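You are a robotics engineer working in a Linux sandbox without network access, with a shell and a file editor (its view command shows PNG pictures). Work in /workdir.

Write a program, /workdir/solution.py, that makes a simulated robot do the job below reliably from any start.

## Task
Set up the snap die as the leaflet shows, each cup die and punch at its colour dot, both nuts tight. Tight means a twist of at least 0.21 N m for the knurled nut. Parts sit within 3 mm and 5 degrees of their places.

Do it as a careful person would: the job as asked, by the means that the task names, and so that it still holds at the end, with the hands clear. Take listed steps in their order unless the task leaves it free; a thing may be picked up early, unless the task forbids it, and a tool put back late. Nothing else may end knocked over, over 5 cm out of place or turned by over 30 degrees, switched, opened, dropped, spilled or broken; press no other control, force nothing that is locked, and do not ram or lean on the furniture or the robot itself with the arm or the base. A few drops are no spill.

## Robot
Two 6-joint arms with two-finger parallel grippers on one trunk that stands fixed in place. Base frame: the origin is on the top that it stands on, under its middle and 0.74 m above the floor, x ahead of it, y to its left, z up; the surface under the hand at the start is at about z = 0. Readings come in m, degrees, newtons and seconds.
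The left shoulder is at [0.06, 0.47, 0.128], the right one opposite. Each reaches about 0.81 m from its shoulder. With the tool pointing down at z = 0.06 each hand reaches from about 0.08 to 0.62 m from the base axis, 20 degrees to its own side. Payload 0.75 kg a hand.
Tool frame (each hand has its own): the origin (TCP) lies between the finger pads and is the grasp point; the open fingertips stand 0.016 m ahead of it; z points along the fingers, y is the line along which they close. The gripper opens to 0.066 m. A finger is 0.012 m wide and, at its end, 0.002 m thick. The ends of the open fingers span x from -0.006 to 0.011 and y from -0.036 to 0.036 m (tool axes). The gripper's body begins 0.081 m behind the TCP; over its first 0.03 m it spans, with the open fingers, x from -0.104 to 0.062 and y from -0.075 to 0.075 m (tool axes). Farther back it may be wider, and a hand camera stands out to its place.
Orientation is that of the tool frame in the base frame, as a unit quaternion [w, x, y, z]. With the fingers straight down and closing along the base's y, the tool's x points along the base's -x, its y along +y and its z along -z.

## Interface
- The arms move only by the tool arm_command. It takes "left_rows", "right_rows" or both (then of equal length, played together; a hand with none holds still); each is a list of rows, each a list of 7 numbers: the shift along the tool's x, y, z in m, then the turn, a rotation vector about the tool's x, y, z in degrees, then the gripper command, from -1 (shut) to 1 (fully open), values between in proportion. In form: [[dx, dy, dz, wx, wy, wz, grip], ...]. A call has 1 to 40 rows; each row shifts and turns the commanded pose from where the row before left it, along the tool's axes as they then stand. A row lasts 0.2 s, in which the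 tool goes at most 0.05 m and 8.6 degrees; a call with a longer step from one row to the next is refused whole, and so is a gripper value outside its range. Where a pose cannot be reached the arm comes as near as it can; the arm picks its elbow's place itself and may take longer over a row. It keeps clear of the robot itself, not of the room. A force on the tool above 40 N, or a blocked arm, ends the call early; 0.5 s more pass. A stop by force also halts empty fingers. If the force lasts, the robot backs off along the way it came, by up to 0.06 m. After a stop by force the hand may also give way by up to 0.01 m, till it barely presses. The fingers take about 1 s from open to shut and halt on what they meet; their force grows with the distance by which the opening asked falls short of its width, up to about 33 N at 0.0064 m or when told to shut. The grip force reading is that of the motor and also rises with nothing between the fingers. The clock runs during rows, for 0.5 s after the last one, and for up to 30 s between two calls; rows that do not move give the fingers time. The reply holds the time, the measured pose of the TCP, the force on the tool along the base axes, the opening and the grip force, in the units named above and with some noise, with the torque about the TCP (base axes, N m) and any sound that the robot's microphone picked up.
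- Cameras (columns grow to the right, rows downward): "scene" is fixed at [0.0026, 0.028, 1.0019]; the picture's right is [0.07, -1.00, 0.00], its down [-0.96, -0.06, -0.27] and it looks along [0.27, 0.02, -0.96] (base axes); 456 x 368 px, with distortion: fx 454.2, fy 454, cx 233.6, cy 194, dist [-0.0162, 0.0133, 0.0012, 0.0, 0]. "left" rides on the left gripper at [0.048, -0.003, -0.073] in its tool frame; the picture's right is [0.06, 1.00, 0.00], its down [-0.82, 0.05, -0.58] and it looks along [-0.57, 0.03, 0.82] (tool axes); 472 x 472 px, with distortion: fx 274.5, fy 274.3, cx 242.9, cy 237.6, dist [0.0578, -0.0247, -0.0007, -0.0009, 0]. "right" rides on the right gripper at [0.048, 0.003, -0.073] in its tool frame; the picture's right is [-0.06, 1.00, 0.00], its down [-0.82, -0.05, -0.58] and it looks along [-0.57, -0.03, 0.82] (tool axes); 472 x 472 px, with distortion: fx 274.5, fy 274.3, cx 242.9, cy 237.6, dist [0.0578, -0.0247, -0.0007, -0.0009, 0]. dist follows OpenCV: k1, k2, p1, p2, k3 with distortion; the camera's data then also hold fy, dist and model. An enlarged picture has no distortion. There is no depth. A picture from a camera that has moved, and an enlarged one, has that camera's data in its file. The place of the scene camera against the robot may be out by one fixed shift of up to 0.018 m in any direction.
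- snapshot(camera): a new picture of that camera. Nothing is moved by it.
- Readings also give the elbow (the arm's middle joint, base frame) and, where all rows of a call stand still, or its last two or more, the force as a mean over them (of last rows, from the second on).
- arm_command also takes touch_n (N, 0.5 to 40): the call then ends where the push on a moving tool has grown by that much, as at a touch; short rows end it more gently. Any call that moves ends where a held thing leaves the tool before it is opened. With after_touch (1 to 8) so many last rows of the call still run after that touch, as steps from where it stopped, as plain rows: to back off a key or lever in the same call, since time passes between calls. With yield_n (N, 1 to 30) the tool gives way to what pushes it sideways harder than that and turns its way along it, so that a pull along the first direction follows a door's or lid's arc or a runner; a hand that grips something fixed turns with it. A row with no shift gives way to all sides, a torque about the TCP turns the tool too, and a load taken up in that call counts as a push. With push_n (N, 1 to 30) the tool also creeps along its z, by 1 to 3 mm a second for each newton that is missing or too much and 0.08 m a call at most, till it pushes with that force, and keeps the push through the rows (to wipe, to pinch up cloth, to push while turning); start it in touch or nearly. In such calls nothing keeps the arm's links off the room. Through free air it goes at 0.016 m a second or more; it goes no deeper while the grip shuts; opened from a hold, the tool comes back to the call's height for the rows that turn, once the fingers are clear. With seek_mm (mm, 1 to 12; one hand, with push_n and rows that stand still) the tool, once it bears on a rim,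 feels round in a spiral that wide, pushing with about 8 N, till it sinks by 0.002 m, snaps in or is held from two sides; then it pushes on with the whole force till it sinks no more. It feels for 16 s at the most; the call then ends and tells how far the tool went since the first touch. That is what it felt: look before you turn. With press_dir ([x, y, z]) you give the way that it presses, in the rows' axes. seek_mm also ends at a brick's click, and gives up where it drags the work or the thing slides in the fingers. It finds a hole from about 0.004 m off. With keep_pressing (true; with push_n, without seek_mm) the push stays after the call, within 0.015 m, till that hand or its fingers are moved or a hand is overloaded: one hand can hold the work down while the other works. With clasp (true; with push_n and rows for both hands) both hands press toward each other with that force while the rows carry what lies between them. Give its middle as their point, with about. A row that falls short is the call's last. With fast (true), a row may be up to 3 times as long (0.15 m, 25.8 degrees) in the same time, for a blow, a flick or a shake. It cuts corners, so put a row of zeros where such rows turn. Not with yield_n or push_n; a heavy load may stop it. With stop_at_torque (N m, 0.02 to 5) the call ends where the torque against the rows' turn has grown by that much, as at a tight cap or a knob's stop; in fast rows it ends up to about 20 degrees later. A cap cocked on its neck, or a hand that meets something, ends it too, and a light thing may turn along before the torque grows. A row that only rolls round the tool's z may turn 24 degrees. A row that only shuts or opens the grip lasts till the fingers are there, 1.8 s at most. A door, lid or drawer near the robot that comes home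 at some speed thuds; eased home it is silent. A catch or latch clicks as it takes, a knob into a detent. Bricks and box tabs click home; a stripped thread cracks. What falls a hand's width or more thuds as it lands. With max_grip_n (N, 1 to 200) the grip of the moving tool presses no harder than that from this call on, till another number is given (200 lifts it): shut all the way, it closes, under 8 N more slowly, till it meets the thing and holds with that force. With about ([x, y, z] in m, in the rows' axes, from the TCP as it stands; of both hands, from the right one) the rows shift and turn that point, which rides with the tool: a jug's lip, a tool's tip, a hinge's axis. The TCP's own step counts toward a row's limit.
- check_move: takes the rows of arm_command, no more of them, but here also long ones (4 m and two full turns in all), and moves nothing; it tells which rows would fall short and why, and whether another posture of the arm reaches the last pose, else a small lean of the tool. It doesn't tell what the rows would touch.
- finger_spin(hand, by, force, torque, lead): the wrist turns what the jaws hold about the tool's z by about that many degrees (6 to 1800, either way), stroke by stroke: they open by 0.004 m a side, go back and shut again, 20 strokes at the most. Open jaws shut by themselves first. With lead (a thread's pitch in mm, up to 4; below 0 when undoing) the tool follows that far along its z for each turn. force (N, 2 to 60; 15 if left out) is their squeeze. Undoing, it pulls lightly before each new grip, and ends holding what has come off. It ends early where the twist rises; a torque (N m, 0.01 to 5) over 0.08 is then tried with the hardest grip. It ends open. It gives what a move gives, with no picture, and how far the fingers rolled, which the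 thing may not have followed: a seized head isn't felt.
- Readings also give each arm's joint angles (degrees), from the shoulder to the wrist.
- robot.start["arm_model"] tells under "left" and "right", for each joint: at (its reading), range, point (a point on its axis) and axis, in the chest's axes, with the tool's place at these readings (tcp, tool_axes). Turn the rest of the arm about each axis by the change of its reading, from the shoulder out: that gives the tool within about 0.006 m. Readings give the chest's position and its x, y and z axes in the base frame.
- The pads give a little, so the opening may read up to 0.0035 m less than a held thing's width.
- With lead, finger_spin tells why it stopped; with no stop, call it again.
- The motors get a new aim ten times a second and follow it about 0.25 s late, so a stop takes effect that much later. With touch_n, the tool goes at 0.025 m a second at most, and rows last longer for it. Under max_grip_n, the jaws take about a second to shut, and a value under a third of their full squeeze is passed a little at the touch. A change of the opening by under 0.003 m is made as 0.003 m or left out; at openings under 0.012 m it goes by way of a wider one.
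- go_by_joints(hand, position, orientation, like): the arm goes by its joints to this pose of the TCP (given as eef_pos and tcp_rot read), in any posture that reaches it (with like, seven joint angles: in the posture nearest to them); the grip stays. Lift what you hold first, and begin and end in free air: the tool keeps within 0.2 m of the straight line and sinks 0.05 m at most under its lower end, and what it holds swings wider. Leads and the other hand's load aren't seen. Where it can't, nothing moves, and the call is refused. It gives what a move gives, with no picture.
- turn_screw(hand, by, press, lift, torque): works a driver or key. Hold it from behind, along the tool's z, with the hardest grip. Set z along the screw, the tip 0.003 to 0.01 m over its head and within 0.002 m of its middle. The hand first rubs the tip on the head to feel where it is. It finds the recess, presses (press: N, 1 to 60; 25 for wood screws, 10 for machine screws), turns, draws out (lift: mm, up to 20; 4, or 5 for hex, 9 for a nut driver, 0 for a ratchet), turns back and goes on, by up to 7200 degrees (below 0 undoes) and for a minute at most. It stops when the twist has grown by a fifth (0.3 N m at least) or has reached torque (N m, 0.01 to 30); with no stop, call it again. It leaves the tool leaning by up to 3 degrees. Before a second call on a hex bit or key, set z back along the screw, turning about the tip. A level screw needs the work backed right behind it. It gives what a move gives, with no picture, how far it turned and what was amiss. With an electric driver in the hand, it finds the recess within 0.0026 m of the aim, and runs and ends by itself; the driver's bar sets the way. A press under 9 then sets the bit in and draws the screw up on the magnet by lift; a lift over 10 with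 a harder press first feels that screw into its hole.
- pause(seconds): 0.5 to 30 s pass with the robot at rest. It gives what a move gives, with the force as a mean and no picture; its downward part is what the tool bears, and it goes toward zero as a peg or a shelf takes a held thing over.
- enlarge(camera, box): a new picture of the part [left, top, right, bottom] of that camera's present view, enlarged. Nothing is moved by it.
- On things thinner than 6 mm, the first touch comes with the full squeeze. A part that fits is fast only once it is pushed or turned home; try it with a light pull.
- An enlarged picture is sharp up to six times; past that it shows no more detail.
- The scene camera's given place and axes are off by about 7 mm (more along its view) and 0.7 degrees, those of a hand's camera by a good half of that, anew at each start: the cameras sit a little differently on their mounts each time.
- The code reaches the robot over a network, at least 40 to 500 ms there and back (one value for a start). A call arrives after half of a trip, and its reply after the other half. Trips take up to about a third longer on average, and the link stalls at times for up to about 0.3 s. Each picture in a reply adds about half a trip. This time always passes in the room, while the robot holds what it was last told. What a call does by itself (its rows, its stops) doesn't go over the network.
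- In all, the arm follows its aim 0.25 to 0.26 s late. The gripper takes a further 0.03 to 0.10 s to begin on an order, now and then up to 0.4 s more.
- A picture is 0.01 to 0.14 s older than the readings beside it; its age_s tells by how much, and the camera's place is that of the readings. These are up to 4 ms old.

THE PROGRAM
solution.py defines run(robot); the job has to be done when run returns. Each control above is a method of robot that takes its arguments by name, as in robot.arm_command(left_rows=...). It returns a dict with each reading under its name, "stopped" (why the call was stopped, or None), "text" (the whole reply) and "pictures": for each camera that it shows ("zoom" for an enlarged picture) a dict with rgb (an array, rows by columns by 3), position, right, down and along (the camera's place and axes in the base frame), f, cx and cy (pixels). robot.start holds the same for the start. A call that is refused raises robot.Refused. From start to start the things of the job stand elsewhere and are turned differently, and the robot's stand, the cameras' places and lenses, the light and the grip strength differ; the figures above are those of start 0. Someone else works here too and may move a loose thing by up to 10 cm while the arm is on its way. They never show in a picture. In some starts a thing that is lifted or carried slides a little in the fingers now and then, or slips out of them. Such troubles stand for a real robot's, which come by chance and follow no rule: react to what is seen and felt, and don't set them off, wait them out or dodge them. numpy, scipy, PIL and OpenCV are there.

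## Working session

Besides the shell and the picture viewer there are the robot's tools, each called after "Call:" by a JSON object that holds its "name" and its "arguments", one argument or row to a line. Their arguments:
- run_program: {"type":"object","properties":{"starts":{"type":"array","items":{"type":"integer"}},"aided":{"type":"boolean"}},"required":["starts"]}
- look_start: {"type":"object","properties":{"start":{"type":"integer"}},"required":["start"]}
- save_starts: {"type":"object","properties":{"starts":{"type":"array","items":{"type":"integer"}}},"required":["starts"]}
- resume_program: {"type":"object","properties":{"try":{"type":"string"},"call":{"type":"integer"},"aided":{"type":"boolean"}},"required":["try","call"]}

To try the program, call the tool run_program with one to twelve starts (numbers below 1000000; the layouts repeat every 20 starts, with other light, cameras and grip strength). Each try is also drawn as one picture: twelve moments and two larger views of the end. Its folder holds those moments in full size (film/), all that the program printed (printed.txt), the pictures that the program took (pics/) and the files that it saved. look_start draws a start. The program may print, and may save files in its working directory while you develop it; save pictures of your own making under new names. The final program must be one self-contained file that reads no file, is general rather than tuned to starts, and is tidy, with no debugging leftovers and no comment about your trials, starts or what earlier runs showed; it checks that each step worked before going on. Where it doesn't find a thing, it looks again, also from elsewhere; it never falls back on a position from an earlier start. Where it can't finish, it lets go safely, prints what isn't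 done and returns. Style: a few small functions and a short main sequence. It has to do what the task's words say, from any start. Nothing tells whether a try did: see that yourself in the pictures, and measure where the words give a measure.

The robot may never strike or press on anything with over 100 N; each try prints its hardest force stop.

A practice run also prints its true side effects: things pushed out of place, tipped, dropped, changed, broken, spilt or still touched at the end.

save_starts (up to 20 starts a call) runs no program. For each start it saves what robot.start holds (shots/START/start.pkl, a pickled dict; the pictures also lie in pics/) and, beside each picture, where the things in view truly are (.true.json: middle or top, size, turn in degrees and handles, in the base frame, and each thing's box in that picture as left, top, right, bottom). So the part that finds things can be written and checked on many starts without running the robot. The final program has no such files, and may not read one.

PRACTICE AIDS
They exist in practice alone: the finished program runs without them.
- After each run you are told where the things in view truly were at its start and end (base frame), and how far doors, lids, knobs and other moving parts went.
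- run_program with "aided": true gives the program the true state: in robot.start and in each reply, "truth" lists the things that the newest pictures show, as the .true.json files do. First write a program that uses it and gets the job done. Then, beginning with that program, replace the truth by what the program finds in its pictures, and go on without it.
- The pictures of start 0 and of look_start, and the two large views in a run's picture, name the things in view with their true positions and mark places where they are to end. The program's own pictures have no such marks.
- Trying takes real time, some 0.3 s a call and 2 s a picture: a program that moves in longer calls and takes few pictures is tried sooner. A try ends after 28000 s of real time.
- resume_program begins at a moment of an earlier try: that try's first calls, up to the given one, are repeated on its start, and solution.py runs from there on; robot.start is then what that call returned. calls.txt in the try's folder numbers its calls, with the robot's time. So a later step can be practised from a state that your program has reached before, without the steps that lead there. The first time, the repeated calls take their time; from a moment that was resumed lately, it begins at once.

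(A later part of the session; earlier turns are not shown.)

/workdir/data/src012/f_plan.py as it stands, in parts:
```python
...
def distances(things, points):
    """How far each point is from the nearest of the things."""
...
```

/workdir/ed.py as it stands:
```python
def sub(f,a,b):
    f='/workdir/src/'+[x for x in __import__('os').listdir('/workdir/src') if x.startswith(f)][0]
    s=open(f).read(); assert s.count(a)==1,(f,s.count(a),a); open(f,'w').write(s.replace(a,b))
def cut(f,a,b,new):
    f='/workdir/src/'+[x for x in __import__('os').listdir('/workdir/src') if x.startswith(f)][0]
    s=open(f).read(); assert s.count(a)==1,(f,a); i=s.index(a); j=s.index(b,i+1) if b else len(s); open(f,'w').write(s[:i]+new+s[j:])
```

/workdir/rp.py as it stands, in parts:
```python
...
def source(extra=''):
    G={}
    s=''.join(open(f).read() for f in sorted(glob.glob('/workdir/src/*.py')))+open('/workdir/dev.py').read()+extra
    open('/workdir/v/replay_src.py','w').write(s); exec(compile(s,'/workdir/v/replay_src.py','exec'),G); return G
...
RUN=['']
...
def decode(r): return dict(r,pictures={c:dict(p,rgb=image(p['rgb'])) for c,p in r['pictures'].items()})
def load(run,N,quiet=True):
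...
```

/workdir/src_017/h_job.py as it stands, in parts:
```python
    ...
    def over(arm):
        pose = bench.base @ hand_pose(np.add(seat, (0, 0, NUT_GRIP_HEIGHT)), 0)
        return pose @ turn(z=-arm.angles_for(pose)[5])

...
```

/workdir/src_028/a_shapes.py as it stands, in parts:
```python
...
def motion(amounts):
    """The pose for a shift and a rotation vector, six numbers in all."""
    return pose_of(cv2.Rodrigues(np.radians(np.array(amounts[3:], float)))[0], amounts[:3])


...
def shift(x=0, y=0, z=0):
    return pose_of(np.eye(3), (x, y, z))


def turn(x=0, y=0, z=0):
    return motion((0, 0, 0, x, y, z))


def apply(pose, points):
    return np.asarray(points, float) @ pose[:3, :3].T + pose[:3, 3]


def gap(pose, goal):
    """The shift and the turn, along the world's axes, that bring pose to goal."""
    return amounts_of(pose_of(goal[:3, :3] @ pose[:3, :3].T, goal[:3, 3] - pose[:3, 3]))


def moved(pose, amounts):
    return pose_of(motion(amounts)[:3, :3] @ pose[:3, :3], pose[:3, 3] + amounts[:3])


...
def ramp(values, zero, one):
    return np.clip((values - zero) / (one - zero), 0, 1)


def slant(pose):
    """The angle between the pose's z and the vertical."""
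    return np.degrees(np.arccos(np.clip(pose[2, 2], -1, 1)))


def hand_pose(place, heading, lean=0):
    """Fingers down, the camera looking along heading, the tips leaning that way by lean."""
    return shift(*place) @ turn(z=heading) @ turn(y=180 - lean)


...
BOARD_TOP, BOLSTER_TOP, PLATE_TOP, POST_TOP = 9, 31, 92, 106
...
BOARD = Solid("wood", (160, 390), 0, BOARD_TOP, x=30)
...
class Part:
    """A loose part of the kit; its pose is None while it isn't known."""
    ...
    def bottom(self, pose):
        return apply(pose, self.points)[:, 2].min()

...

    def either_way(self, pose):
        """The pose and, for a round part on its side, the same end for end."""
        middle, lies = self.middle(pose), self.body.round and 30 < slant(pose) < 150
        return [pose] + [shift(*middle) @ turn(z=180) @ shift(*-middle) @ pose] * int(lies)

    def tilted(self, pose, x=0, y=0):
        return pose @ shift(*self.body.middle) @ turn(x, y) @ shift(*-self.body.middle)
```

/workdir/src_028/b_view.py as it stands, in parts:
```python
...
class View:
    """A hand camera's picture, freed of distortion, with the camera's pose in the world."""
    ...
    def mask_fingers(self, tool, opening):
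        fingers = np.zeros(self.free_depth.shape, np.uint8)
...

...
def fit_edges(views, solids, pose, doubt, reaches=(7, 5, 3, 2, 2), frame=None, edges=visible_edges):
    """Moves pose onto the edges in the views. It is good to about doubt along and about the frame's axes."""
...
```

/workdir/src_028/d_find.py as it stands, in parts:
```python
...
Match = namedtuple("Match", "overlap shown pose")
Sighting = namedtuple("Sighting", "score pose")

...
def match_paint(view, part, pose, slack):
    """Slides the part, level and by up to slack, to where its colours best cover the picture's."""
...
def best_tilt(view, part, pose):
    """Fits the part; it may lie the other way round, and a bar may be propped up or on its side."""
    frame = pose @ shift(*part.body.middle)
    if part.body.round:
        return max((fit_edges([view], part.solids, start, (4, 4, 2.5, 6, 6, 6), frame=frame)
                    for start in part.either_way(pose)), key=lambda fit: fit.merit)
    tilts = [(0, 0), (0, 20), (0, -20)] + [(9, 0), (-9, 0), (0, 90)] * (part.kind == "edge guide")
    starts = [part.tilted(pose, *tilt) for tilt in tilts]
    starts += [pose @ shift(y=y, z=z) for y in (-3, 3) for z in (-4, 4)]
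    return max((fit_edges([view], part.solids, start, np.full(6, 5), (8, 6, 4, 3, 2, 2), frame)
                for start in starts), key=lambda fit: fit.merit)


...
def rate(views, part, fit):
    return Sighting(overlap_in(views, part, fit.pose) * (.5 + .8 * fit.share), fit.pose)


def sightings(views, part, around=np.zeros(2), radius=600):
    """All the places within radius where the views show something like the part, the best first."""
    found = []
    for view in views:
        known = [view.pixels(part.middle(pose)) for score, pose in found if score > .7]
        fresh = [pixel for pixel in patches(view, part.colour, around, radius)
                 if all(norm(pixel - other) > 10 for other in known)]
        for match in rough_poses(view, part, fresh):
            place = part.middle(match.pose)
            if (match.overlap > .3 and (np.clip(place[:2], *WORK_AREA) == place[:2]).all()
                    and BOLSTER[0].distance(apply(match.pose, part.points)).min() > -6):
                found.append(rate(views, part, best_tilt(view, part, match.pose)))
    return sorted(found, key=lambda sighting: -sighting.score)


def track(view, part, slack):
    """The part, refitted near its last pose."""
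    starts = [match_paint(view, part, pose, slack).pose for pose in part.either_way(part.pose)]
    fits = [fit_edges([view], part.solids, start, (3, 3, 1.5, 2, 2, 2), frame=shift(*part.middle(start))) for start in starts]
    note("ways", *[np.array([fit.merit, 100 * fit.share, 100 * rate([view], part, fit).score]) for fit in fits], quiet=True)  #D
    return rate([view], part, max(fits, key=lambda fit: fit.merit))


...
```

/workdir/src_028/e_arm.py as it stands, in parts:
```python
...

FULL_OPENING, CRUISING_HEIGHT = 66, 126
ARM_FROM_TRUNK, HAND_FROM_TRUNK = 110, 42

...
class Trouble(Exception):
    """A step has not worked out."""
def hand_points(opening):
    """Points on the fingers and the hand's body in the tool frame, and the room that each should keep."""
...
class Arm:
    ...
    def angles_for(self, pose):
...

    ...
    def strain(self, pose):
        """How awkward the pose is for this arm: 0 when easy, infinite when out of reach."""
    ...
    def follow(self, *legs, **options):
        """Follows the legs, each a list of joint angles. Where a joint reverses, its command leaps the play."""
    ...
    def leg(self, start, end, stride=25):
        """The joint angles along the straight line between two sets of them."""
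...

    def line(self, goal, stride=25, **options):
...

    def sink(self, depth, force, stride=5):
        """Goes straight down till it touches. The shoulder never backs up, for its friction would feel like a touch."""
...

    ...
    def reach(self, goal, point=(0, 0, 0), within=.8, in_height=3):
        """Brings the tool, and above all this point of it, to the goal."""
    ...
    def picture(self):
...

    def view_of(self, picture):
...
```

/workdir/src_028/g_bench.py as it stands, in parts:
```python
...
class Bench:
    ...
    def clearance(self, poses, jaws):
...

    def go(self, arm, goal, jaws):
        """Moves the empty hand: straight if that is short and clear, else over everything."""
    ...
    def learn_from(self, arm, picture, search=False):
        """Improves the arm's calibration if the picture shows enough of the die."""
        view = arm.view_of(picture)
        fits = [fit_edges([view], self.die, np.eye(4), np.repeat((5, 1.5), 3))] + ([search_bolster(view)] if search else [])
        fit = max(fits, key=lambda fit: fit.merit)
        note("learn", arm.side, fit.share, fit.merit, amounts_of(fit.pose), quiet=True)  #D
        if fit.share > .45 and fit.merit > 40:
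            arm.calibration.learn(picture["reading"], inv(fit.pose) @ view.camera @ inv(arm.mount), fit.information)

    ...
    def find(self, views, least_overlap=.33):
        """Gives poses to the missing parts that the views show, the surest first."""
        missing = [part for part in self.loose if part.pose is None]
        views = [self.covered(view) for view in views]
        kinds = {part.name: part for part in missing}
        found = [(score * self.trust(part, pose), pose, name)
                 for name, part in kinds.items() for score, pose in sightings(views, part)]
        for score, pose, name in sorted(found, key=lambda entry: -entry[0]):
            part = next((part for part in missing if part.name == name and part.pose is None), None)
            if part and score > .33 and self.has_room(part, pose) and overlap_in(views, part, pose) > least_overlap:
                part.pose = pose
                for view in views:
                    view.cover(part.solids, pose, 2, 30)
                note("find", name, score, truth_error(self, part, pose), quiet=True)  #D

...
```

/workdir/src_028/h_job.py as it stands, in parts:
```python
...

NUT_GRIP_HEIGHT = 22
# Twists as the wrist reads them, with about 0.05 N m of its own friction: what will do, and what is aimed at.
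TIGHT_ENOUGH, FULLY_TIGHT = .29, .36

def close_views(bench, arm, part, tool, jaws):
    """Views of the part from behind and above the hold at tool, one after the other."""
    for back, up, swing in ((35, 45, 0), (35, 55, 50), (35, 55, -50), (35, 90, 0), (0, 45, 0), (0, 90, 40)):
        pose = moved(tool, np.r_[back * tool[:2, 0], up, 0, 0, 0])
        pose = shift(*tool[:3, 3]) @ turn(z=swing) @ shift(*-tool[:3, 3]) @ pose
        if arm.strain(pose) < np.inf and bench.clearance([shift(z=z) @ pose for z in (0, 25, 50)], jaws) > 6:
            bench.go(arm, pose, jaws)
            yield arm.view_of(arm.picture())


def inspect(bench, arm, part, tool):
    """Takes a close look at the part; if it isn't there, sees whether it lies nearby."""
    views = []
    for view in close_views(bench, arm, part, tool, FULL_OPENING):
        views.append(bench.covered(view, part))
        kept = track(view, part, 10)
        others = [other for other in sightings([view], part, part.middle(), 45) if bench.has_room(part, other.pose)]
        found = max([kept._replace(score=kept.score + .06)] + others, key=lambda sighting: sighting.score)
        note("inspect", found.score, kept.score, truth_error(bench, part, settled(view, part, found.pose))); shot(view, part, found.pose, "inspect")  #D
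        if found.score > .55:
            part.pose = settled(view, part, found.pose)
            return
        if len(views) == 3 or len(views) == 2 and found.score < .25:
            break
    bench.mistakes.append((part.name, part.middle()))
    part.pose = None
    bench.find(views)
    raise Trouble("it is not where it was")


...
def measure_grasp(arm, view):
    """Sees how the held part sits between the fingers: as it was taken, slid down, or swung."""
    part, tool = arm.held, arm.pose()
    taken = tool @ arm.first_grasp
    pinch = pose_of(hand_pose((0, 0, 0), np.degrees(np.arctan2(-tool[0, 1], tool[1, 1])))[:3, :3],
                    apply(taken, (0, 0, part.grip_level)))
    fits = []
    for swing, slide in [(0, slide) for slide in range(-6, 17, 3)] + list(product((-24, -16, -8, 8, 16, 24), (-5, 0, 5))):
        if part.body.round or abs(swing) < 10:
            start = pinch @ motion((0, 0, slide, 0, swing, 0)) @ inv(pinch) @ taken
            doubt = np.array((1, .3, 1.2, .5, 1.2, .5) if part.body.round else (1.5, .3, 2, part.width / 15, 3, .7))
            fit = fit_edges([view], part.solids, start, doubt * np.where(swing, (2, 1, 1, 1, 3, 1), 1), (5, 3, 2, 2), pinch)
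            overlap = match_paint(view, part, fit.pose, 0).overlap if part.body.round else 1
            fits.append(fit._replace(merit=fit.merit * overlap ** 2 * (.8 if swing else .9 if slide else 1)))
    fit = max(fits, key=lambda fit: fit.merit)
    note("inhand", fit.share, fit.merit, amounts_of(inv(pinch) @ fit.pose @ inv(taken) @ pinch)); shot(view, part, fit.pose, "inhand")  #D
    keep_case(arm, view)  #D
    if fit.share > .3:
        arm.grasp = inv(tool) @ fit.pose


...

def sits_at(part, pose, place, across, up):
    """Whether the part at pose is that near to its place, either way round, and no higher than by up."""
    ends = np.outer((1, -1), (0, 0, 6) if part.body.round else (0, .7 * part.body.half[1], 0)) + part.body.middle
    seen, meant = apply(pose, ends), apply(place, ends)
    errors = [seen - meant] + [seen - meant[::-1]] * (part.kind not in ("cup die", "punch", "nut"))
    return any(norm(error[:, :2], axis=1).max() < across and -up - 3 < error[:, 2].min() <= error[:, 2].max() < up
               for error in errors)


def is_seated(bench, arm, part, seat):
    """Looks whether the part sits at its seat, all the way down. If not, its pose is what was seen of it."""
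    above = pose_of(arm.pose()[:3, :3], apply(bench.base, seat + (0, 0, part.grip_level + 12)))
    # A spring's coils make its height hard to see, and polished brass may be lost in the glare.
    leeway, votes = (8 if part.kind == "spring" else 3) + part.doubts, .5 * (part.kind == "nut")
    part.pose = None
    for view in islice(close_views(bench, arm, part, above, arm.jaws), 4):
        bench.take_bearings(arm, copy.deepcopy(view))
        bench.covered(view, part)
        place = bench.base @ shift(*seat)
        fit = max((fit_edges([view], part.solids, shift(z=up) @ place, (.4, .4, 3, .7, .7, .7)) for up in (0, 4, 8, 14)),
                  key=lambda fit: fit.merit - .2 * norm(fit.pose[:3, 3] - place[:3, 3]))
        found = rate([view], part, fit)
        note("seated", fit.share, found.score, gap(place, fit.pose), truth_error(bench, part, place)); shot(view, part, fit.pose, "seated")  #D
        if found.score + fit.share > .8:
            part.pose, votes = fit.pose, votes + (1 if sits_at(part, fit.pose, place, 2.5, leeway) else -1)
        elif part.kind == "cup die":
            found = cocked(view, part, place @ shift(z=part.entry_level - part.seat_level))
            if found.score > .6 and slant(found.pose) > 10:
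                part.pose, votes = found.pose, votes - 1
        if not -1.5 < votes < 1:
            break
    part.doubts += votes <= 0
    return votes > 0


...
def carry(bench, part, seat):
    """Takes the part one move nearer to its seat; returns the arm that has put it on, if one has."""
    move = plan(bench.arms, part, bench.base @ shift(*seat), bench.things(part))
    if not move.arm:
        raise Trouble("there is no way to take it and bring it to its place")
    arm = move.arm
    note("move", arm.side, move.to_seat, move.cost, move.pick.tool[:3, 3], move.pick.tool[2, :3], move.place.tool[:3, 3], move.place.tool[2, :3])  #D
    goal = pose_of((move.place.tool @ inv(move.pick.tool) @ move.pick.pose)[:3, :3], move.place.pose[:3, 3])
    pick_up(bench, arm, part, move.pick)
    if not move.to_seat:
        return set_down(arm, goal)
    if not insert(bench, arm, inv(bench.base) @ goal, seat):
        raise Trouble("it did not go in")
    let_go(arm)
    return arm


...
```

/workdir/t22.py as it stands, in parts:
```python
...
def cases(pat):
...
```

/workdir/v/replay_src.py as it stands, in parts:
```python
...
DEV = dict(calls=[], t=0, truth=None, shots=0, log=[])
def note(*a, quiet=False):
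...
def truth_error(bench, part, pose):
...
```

```bash
cd /workdir && python - <<'E'
from ed import *
cut('a','    def either_way(self, pose):','    def tilted(','''    def lookalikes(self, pose):
        """The pose and one that is easily taken for it: a round part on its side end for end, the guide rolled over."""
        middle = self.middle(pose)
        if self.body.round and 30 < slant(pose) < 150:
            return [pose, shift(*middle) @ turn(z=180) @ shift(*-middle) @ pose]
        return [pose] + [self.tilted(pose, y=90)] * (self.kind == "edge guide")

''')
sub('d','for start in part.either_way(pose))','for start in part.lookalikes(pose))')
sub('d','''    starts = [match_paint(view, part, pose, slack).pose for pose in part.either_way(part.pose)]
''','''    starts = [start for pose in part.lookalikes(part.pose) for start in (match_paint(view, part, pose, slack).pose, pose)]
''')
sub('d','Sighting = namedtuple("Sighting", "score pose")','Sighting = namedtuple("Sighting", "score share pose")')
sub('d','(.5 + .8 * fit.share), fit.pose)','(.5 + .8 * fit.share), fit.share, fit.pose)')
sub('d','for score, pose in found if score > .7]','for score, _, pose in found if score > .7]')
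sub('g','for score, pose in sightings(views, part)]','for score, _, pose in sightings(views, part)]')
cut('h','def close_views(','def inspect(','''def close_views(bench, arm, tool, jaws):
    """Views from behind and above the hold at tool, one after the other; steep ones first, if the arm can."""
    lean = -np.degrees(np.arcsin(tool[2, 0]))
    for base, (back, up, swing) in product([tool @ turn(y=lean - 15)] * int(lean > 20) + [tool], CLOSE_LOOKS):
        pose = moved(base, np.r_[back * base[:2, 0], up, 0, 0, 0])
        pose = shift(*tool[:3, 3]) @ turn(z=swing) @ shift(*-tool[:3, 3]) @ pose
        if arm.strain(pose) < np.inf and bench.clearance([shift(z=z) @ pose for z in (0, 25, 50)], jaws) > 6:
            bench.go(arm, pose, jaws)
            yield arm.view_of(arm.picture())


''')
sub('h','NUT_GRIP_HEIGHT = 22\n','''# How far back, up and round from a hold the hand goes for a close look.
CLOSE_LOOKS = [(35, 45, 0), (35, 55, 50), (35, 55, -50), (35, 90, 0), (0, 45, 0), (0, 90, 40)]
NUT_GRIP_HEIGHT = 22
''')
sub('h','close_views(bench, arm, part, tool, FULL_OPENING)','close_views(bench, arm, tool, FULL_OPENING)')
sub('h','close_views(bench, arm, part, above, arm.jaws)','close_views(bench, arm, above, arm.jaws)')
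E
cat o1 o2; cat mkih.py | head -30; cat t31.py | head -30
```

```text
# dumps in-hand cases from a run by replaying it with the source it was run with
import sys,glob,pickle,os,cv2,copy,rp
src,run=sys.argv[1:3]
G={}; exec(compile(''.join(open(f).read() for f in sorted(glob.glob(src+'/*.py')))+open('dev.py').read(),'old','exec'),G)
st,calls=pickle.load(open('runs/'+run+'/calls.pkl','rb'))
G['DEV']['replay']='/workdir/v/r/'; G['note']=lambda *a,**k:None; G['shot']=lambda *a,**k:None
cases=[]; old=G['measure_grasp']
def mg(arm,view):
    T=[t for t in G['DEV']['truth'] if t['name']==G['NM'][arm.held.kind]]
    c=dict(run=run,call=len(G['DEV']['calls']),kind=arm.held.kind,colour=arm.held.colour,tool=arm.pose(),first=arm.first_grasp,opening=arm.opening,pic=calls[len(G['DEV']['calls'])-1][2]['pictures'][arm.side],camera=view.camera,white=view.white,truth=T,B=G['DEV']['B'])
    old(arm,view); c['old']=arm.grasp; cases.append(c)
G['measure_grasp']=mg
class R:
    Refused=type('Refused',(Exception,),{}); start=st; i=0
    def __getattr__(s,name):
        def call(**k):
            if s.i>=len(calls): raise rp.End()
            n,kk,r=calls[s.i]
            if n!=name or set(k)!=set(kk): print('diverged at',s.i,n,name); raise rp.End()
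            s.i+=1; return rp.decode(r)
        return call
try: G['run'](R())
except rp.End: pass
pickle.dump(cases,open(f'v/ih_{run}.pkl','wb')); print(run,len(cases),len(calls))
import sys,rp,pickle,cv2,numpy as np
for run,P,ns in (('023_start54',(-66,346,22),(17,19,21)),('023_start56',(-87,310,22),(13,17,19))):
    G=rp.load('runs/'+run,41); globals().update(G); P=np.array(P,float)
    for i in ns:
        n,k,r=calls[i-1]; side=k['camera']; arm=bench.arms[side=='right']; arm.take_in(calls[i-2][2])
        v=arm.view_of(dict(rp.decode(r)['pictures'][side],reading=arm.reading,opening=arm.opening))
        u=v.pixels(P); g=u-25+pixel_grid((0,0),(50,50),1)
        h,s,val=cv2.split(cv2.cvtColor(sample(v.rgb,g)/v.white,cv2.COLOR_RGB2HSV))
        print(run,i,'wood h%.0f s%.2f'%(np.median(h[0]),np.median(s[0])),[(t,int(((h>t)&(h<170)&(s>.28)).sum())) for t in (50,55,60,65,70,80,90)], 's',np.median(s[(h>55)&(h<170)&(s>.28)]).round(2))
```

```bash
cd /workdir && python - <<'E'
from ed import *
cut('h','''    fits = []
    for swing, slide in [(0, slide)''','''    fit = max(fits, key=lambda fit: fit.merit)
    note("inhand"''','''    was_down = -pinch[:3, :3].T @ taken[:3, :3] @ part.source[2, :3]
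    slips = [(0, 0, slide, 0, 0, 0) for slide in range(-6, 17, 3)]
    slips += [(*slide * was_down, 0, 0, 0) for slide in range(3, 22, 3) if was_down[2] < .9]
    slips += [(0, 0, slide, 0, swing, 0) for swing, slide in product((-24, -16, -8, 8, 16, 24), (-5, 0, 5))
              if part.body.round or abs(swing) < 10]
    doubt, fits = np.array((1, .3, 1.2, .5, 1.2, .5) if part.body.round else (1.5, .3, 2, part.width / 15, 3, .7)), []
    for slip in slips:
        start, swung = pinch @ motion(slip) @ inv(pinch) @ taken, slip[4] != 0
        fit = fit_edges([view], part.solids, start, doubt * np.where(swung, (2, 1, 1, 1, 3, 1), 1), (5, 3, 2, 2), pinch)
        overlap = match_paint(view, part, fit.pose, 0).overlap if part.body.round else 1
        fits.append(fit._replace(merit=fit.merit * overlap ** 2 * (.8 if swung else .9 if any(slip) else 1)))
''')
E
cat > t42.py <<'E'
import rp,pickle,sys,numpy as np,cv2
G=rp.source(); globals().update(G); DEV['replay']='/workdir/v/r/'
run='runs/028_start128'; rp.RUN[0]=run
st,calls=pickle.load(open(run+'/calls.pkl','rb'))
class A: pass
for c in pickle.load(open(run+'/cases.pkl','rb')):
    if c['call']<189: continue
    a=A(); a.held=Part(c['kind'],c['colour']); a.first_grasp=c['first']; a.pose=lambda:c['tool']; a.grasp=a.first_grasp
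    pic=rp.decode(calls[c['call']-1][2])['pictures'][c['side']]
    v=View(pic,c['camera'],c['white']); v.mask_fingers(c['tool'],c['opening'])
    DEV['truth']=c['truth']; DEV['B']=c['B']
    for s in (90,-90):
        a.held.source=turn(x=s); measure_grasp(a,v); print(c['call'],s,truth_error(None,a.held,c['tool']@a.grasp))
E
mkdir -p v/r; python t42.py; cat o1 o2
```

```text
0/0 inhand 0.43 8.18 [0.6 0.1 1.1 0.1 1.7 -0.2]
190 90 E(0.3 15.0 -2.9) t179:1
0/0 inhand 0.75 21.05 [14.6 -0.1 -1.5 0.1 1.2 -0.3]
190 -90 E(0.5 1.1 -0.3) t179:1
0/0 inhand 0.48 14.86 [-0.4 -0.1 0.4 1.1 3.3 -0.1]
195 90 E(0.4 16.1 -2.0) t178:1
0/0 inhand 0.81 23.80 [14.4 0.0 -1.2 0.2 1.6 -0.2]
195 -90 E(0.2 1.3 -0.4) t180:1
0/0 inhand 0.39 6.39 [-0.2 0.1 -0.4 0.1 3.7 -0.0]
200 90 E(0.8 15.4 -1.8) t179:2
0/0 inhand 0.77 22.10 [13.0 0.1 -0.4 0.1 4.3 -0.0]
200 -90 E(0.9 2.2 -1.8) t178:2
0/0 inhand 0.40 5.23 [-2.1 0.0 -4.4 0.1 9.8 0.5]
205 90 E(1.1 17.1 -2.3) t174:9
0/0 inhand 0.45 7.82 [12.1 0.0 1.3 -0.0 1.6 0.0]
205 -90 E(0.9 2.8 -8.0) t178:9
```

```bash
cd /workdir && python - <<'E'
from ed import *
sub('h','for slide in range(3, 22, 3) if was_down[2] < .9]','for slide in range(-9, 22, 3) if was_down[2] < .9]')
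open('src/f_plan.py','a').write('''def way_out(part, things):
    """The level shift that gives the part more room and brings it nearer to where the hands work well."""
    points = apply(part.pose, part.points)
    things = things + [([BOARD], np.eye(4))] * int(part.bottom(part.pose) < BOARD_TOP / 2)

    def merit(way):
        room = [distances(things, points + share * way).min() for share in (0, .3, .6, 1)]
        end = part.middle() + way
        return min(room[-1], 25) + 3 * min(0, min(room) - min(room[0], 4)) - .1 * norm((end[0] + 60, abs(end[1]) - 130))

    return max((apply(turn(z=heading), (30, 0, 0)) for heading in range(0, 360, 15)), key=merit)


def press_on(arms, part, way, things):
    """An arm and its pose with the shut fingertips on top of the part, from which it can drag it that way."""
    points, room = hand_points(0)
    heights = apply(part.pose, part.points)
    top = np.r_[part.middle()[:2], heights[norm((heights - part.middle())[:, :2], axis=1) < 22, 2].max()]
    options = []
    for arm, heading, lean in product(arms, range(0, 360, 20), (0, 20, -20, 35)):
        path = [hand_pose(top + step, heading, lean) @ shift(*-FINGERTIPS) for step in (0 * way, way / 2, way, (0, 0, 40))]
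        if max(map(arm.strain, path)) < np.inf:
            clear = (distances(things, np.array([apply(pose, points) for pose in path])) - room).min()
            options += [(max(map(arm.strain, path)) + abs(lean) / 30 + 3 * ramp(clear, 6, -1), arm, path[0])] * int(clear > -1)
    return min(options, key=lambda option: option[0], default=(0, None, None))[1:]


''')
sub('e','FULL_OPENING, CRUISING_HEIGHT = 66, 126\n','FULL_OPENING, CRUISING_HEIGHT, FINGERTIPS = 66, 126, np.array([3.3, 0, 16])\n')
sub('h','''def sits_at(part''','''def drag_free(bench, part):
    """Drags a part that the fingers can't get round to a better place."""
    way = way_out(part, bench.things(part))
    arm, tool = press_on(bench.arms, part, way, bench.things(part))
    note("drag", way, arm and arm.side, arm and tool[:3, 3], arm and tool[2, :3])  #D
    if arm:
        bench.go(arm, shift(z=15) @ tool, 0)
        arm.reach(shift(z=8) @ tool, FINGERTIPS, 1.2)
        arm.sink(16, 6)
        arm.follow(arm.leg(arm.angles, arm.angles_for(shift(z=-6) @ arm.pose())),
                   arm.leg(*(arm.angles_for(shift(*step - (0, 0, 6)) @ arm.pose()) for step in (0 * way, way)), 5), touch_n=25)
        note("dragged", gap(tool, arm.pose()), np.array(arm.reply[arm.side + "_wrist_force"]), truth_error(bench, part, shift(*way) @ part.pose))  #D
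        arm.line(shift(z=30) @ arm.pose(), 15)
        part.pose = shift(*way) @ part.pose


def sits_at(part''')
sub('h','''    if not move.arm:
        raise Trouble("there is no way to take it and bring it to its place")''','''    if not move.arm:
        drag_free(bench, part)
        raise Trouble("the fingers could not get at it")''')
E
cat o1 o2; tail -30 src/f_plan.py | head -8
```

```text
    return min(moves, key=lambda move: move.cost)


def way_out(part, things):
    """The level shift that gives the part more room and brings it nearer to where the hands work well."""
    points = apply(part.pose, part.points)
    things = things + [([BOARD], np.eye(4))] * int(part.bottom(part.pose) < BOARD_TOP / 2)
```

```bash
cd /workdir && ls && wc -l src/*.py && ls data | head -30 && cat o1 o2 | tail -20; ps aux | grep python | head
```

```text
T5.pkl
__pycache__
aim.py
build.py
cal.pkl
data
dev.py
dl.py
ds.pkl
dv.py
e2.py
e3.py
e4.py
e5.py
ed.py
efit.py
exp1.txt
exp_rel.py
fr.pkl
g1.py
g2.py
g3.py
g3.txt
g4.py
g5.py
g6.py
hsv.pkl
jolt.py
lg.sh
mem.py
mkds.py
mkih.py
mktr.py
mont.py
o1
o2
pc.py
pics
prof
replay.py
rp.py
runs
sh.py
shots
show.py
solution.py
src
src_017
src_023
src_027
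src_028
st.py
start0
t1.py
t10.py
t11.py
t12.py
t13.py
t14.py
t15.py
t16.py
t17.py
t18.py
t19.py
t2.py
t20.py
t21.py
t22.py
t3.py
t30.py
t31.py
t32.py
t33.py
t34.py
t35.py
t36.py
t37.py
t38.py
t39.py
t4.py
t40.py
t41.py
t42.py
t5.py
t6.py
t7.py
t8.py
t9.py
th.py
th2.py
tr.py
truth.pkl
u1.py
u10.py
u11.py
u12.py
u13.py
u14.py
u15.py
u16.py
u17.py
u2.py
u3.py
u4.py
u5.py
u6.py
u7.py
u8.py
u9.py
v
x1.py
x2.py
xlib.py
  252 src/a_shapes.py
  219 src/b_view.py
   79 src/c_model.py
  162 src/d_find.py
  213 src/e_arm.py
  137 src/f_plan.py
  199 src/g_bench.py
  382 src/h_job.py
 1643 total
012_start1.pkl
012_start13.pkl
012_start17.pkl
012_start19.pkl
012_start3.pkl
012_start7.pkl
src012
agent    25096  0.0  0.0   4320  2684 ?        S    23:58   0:00 grep python
```

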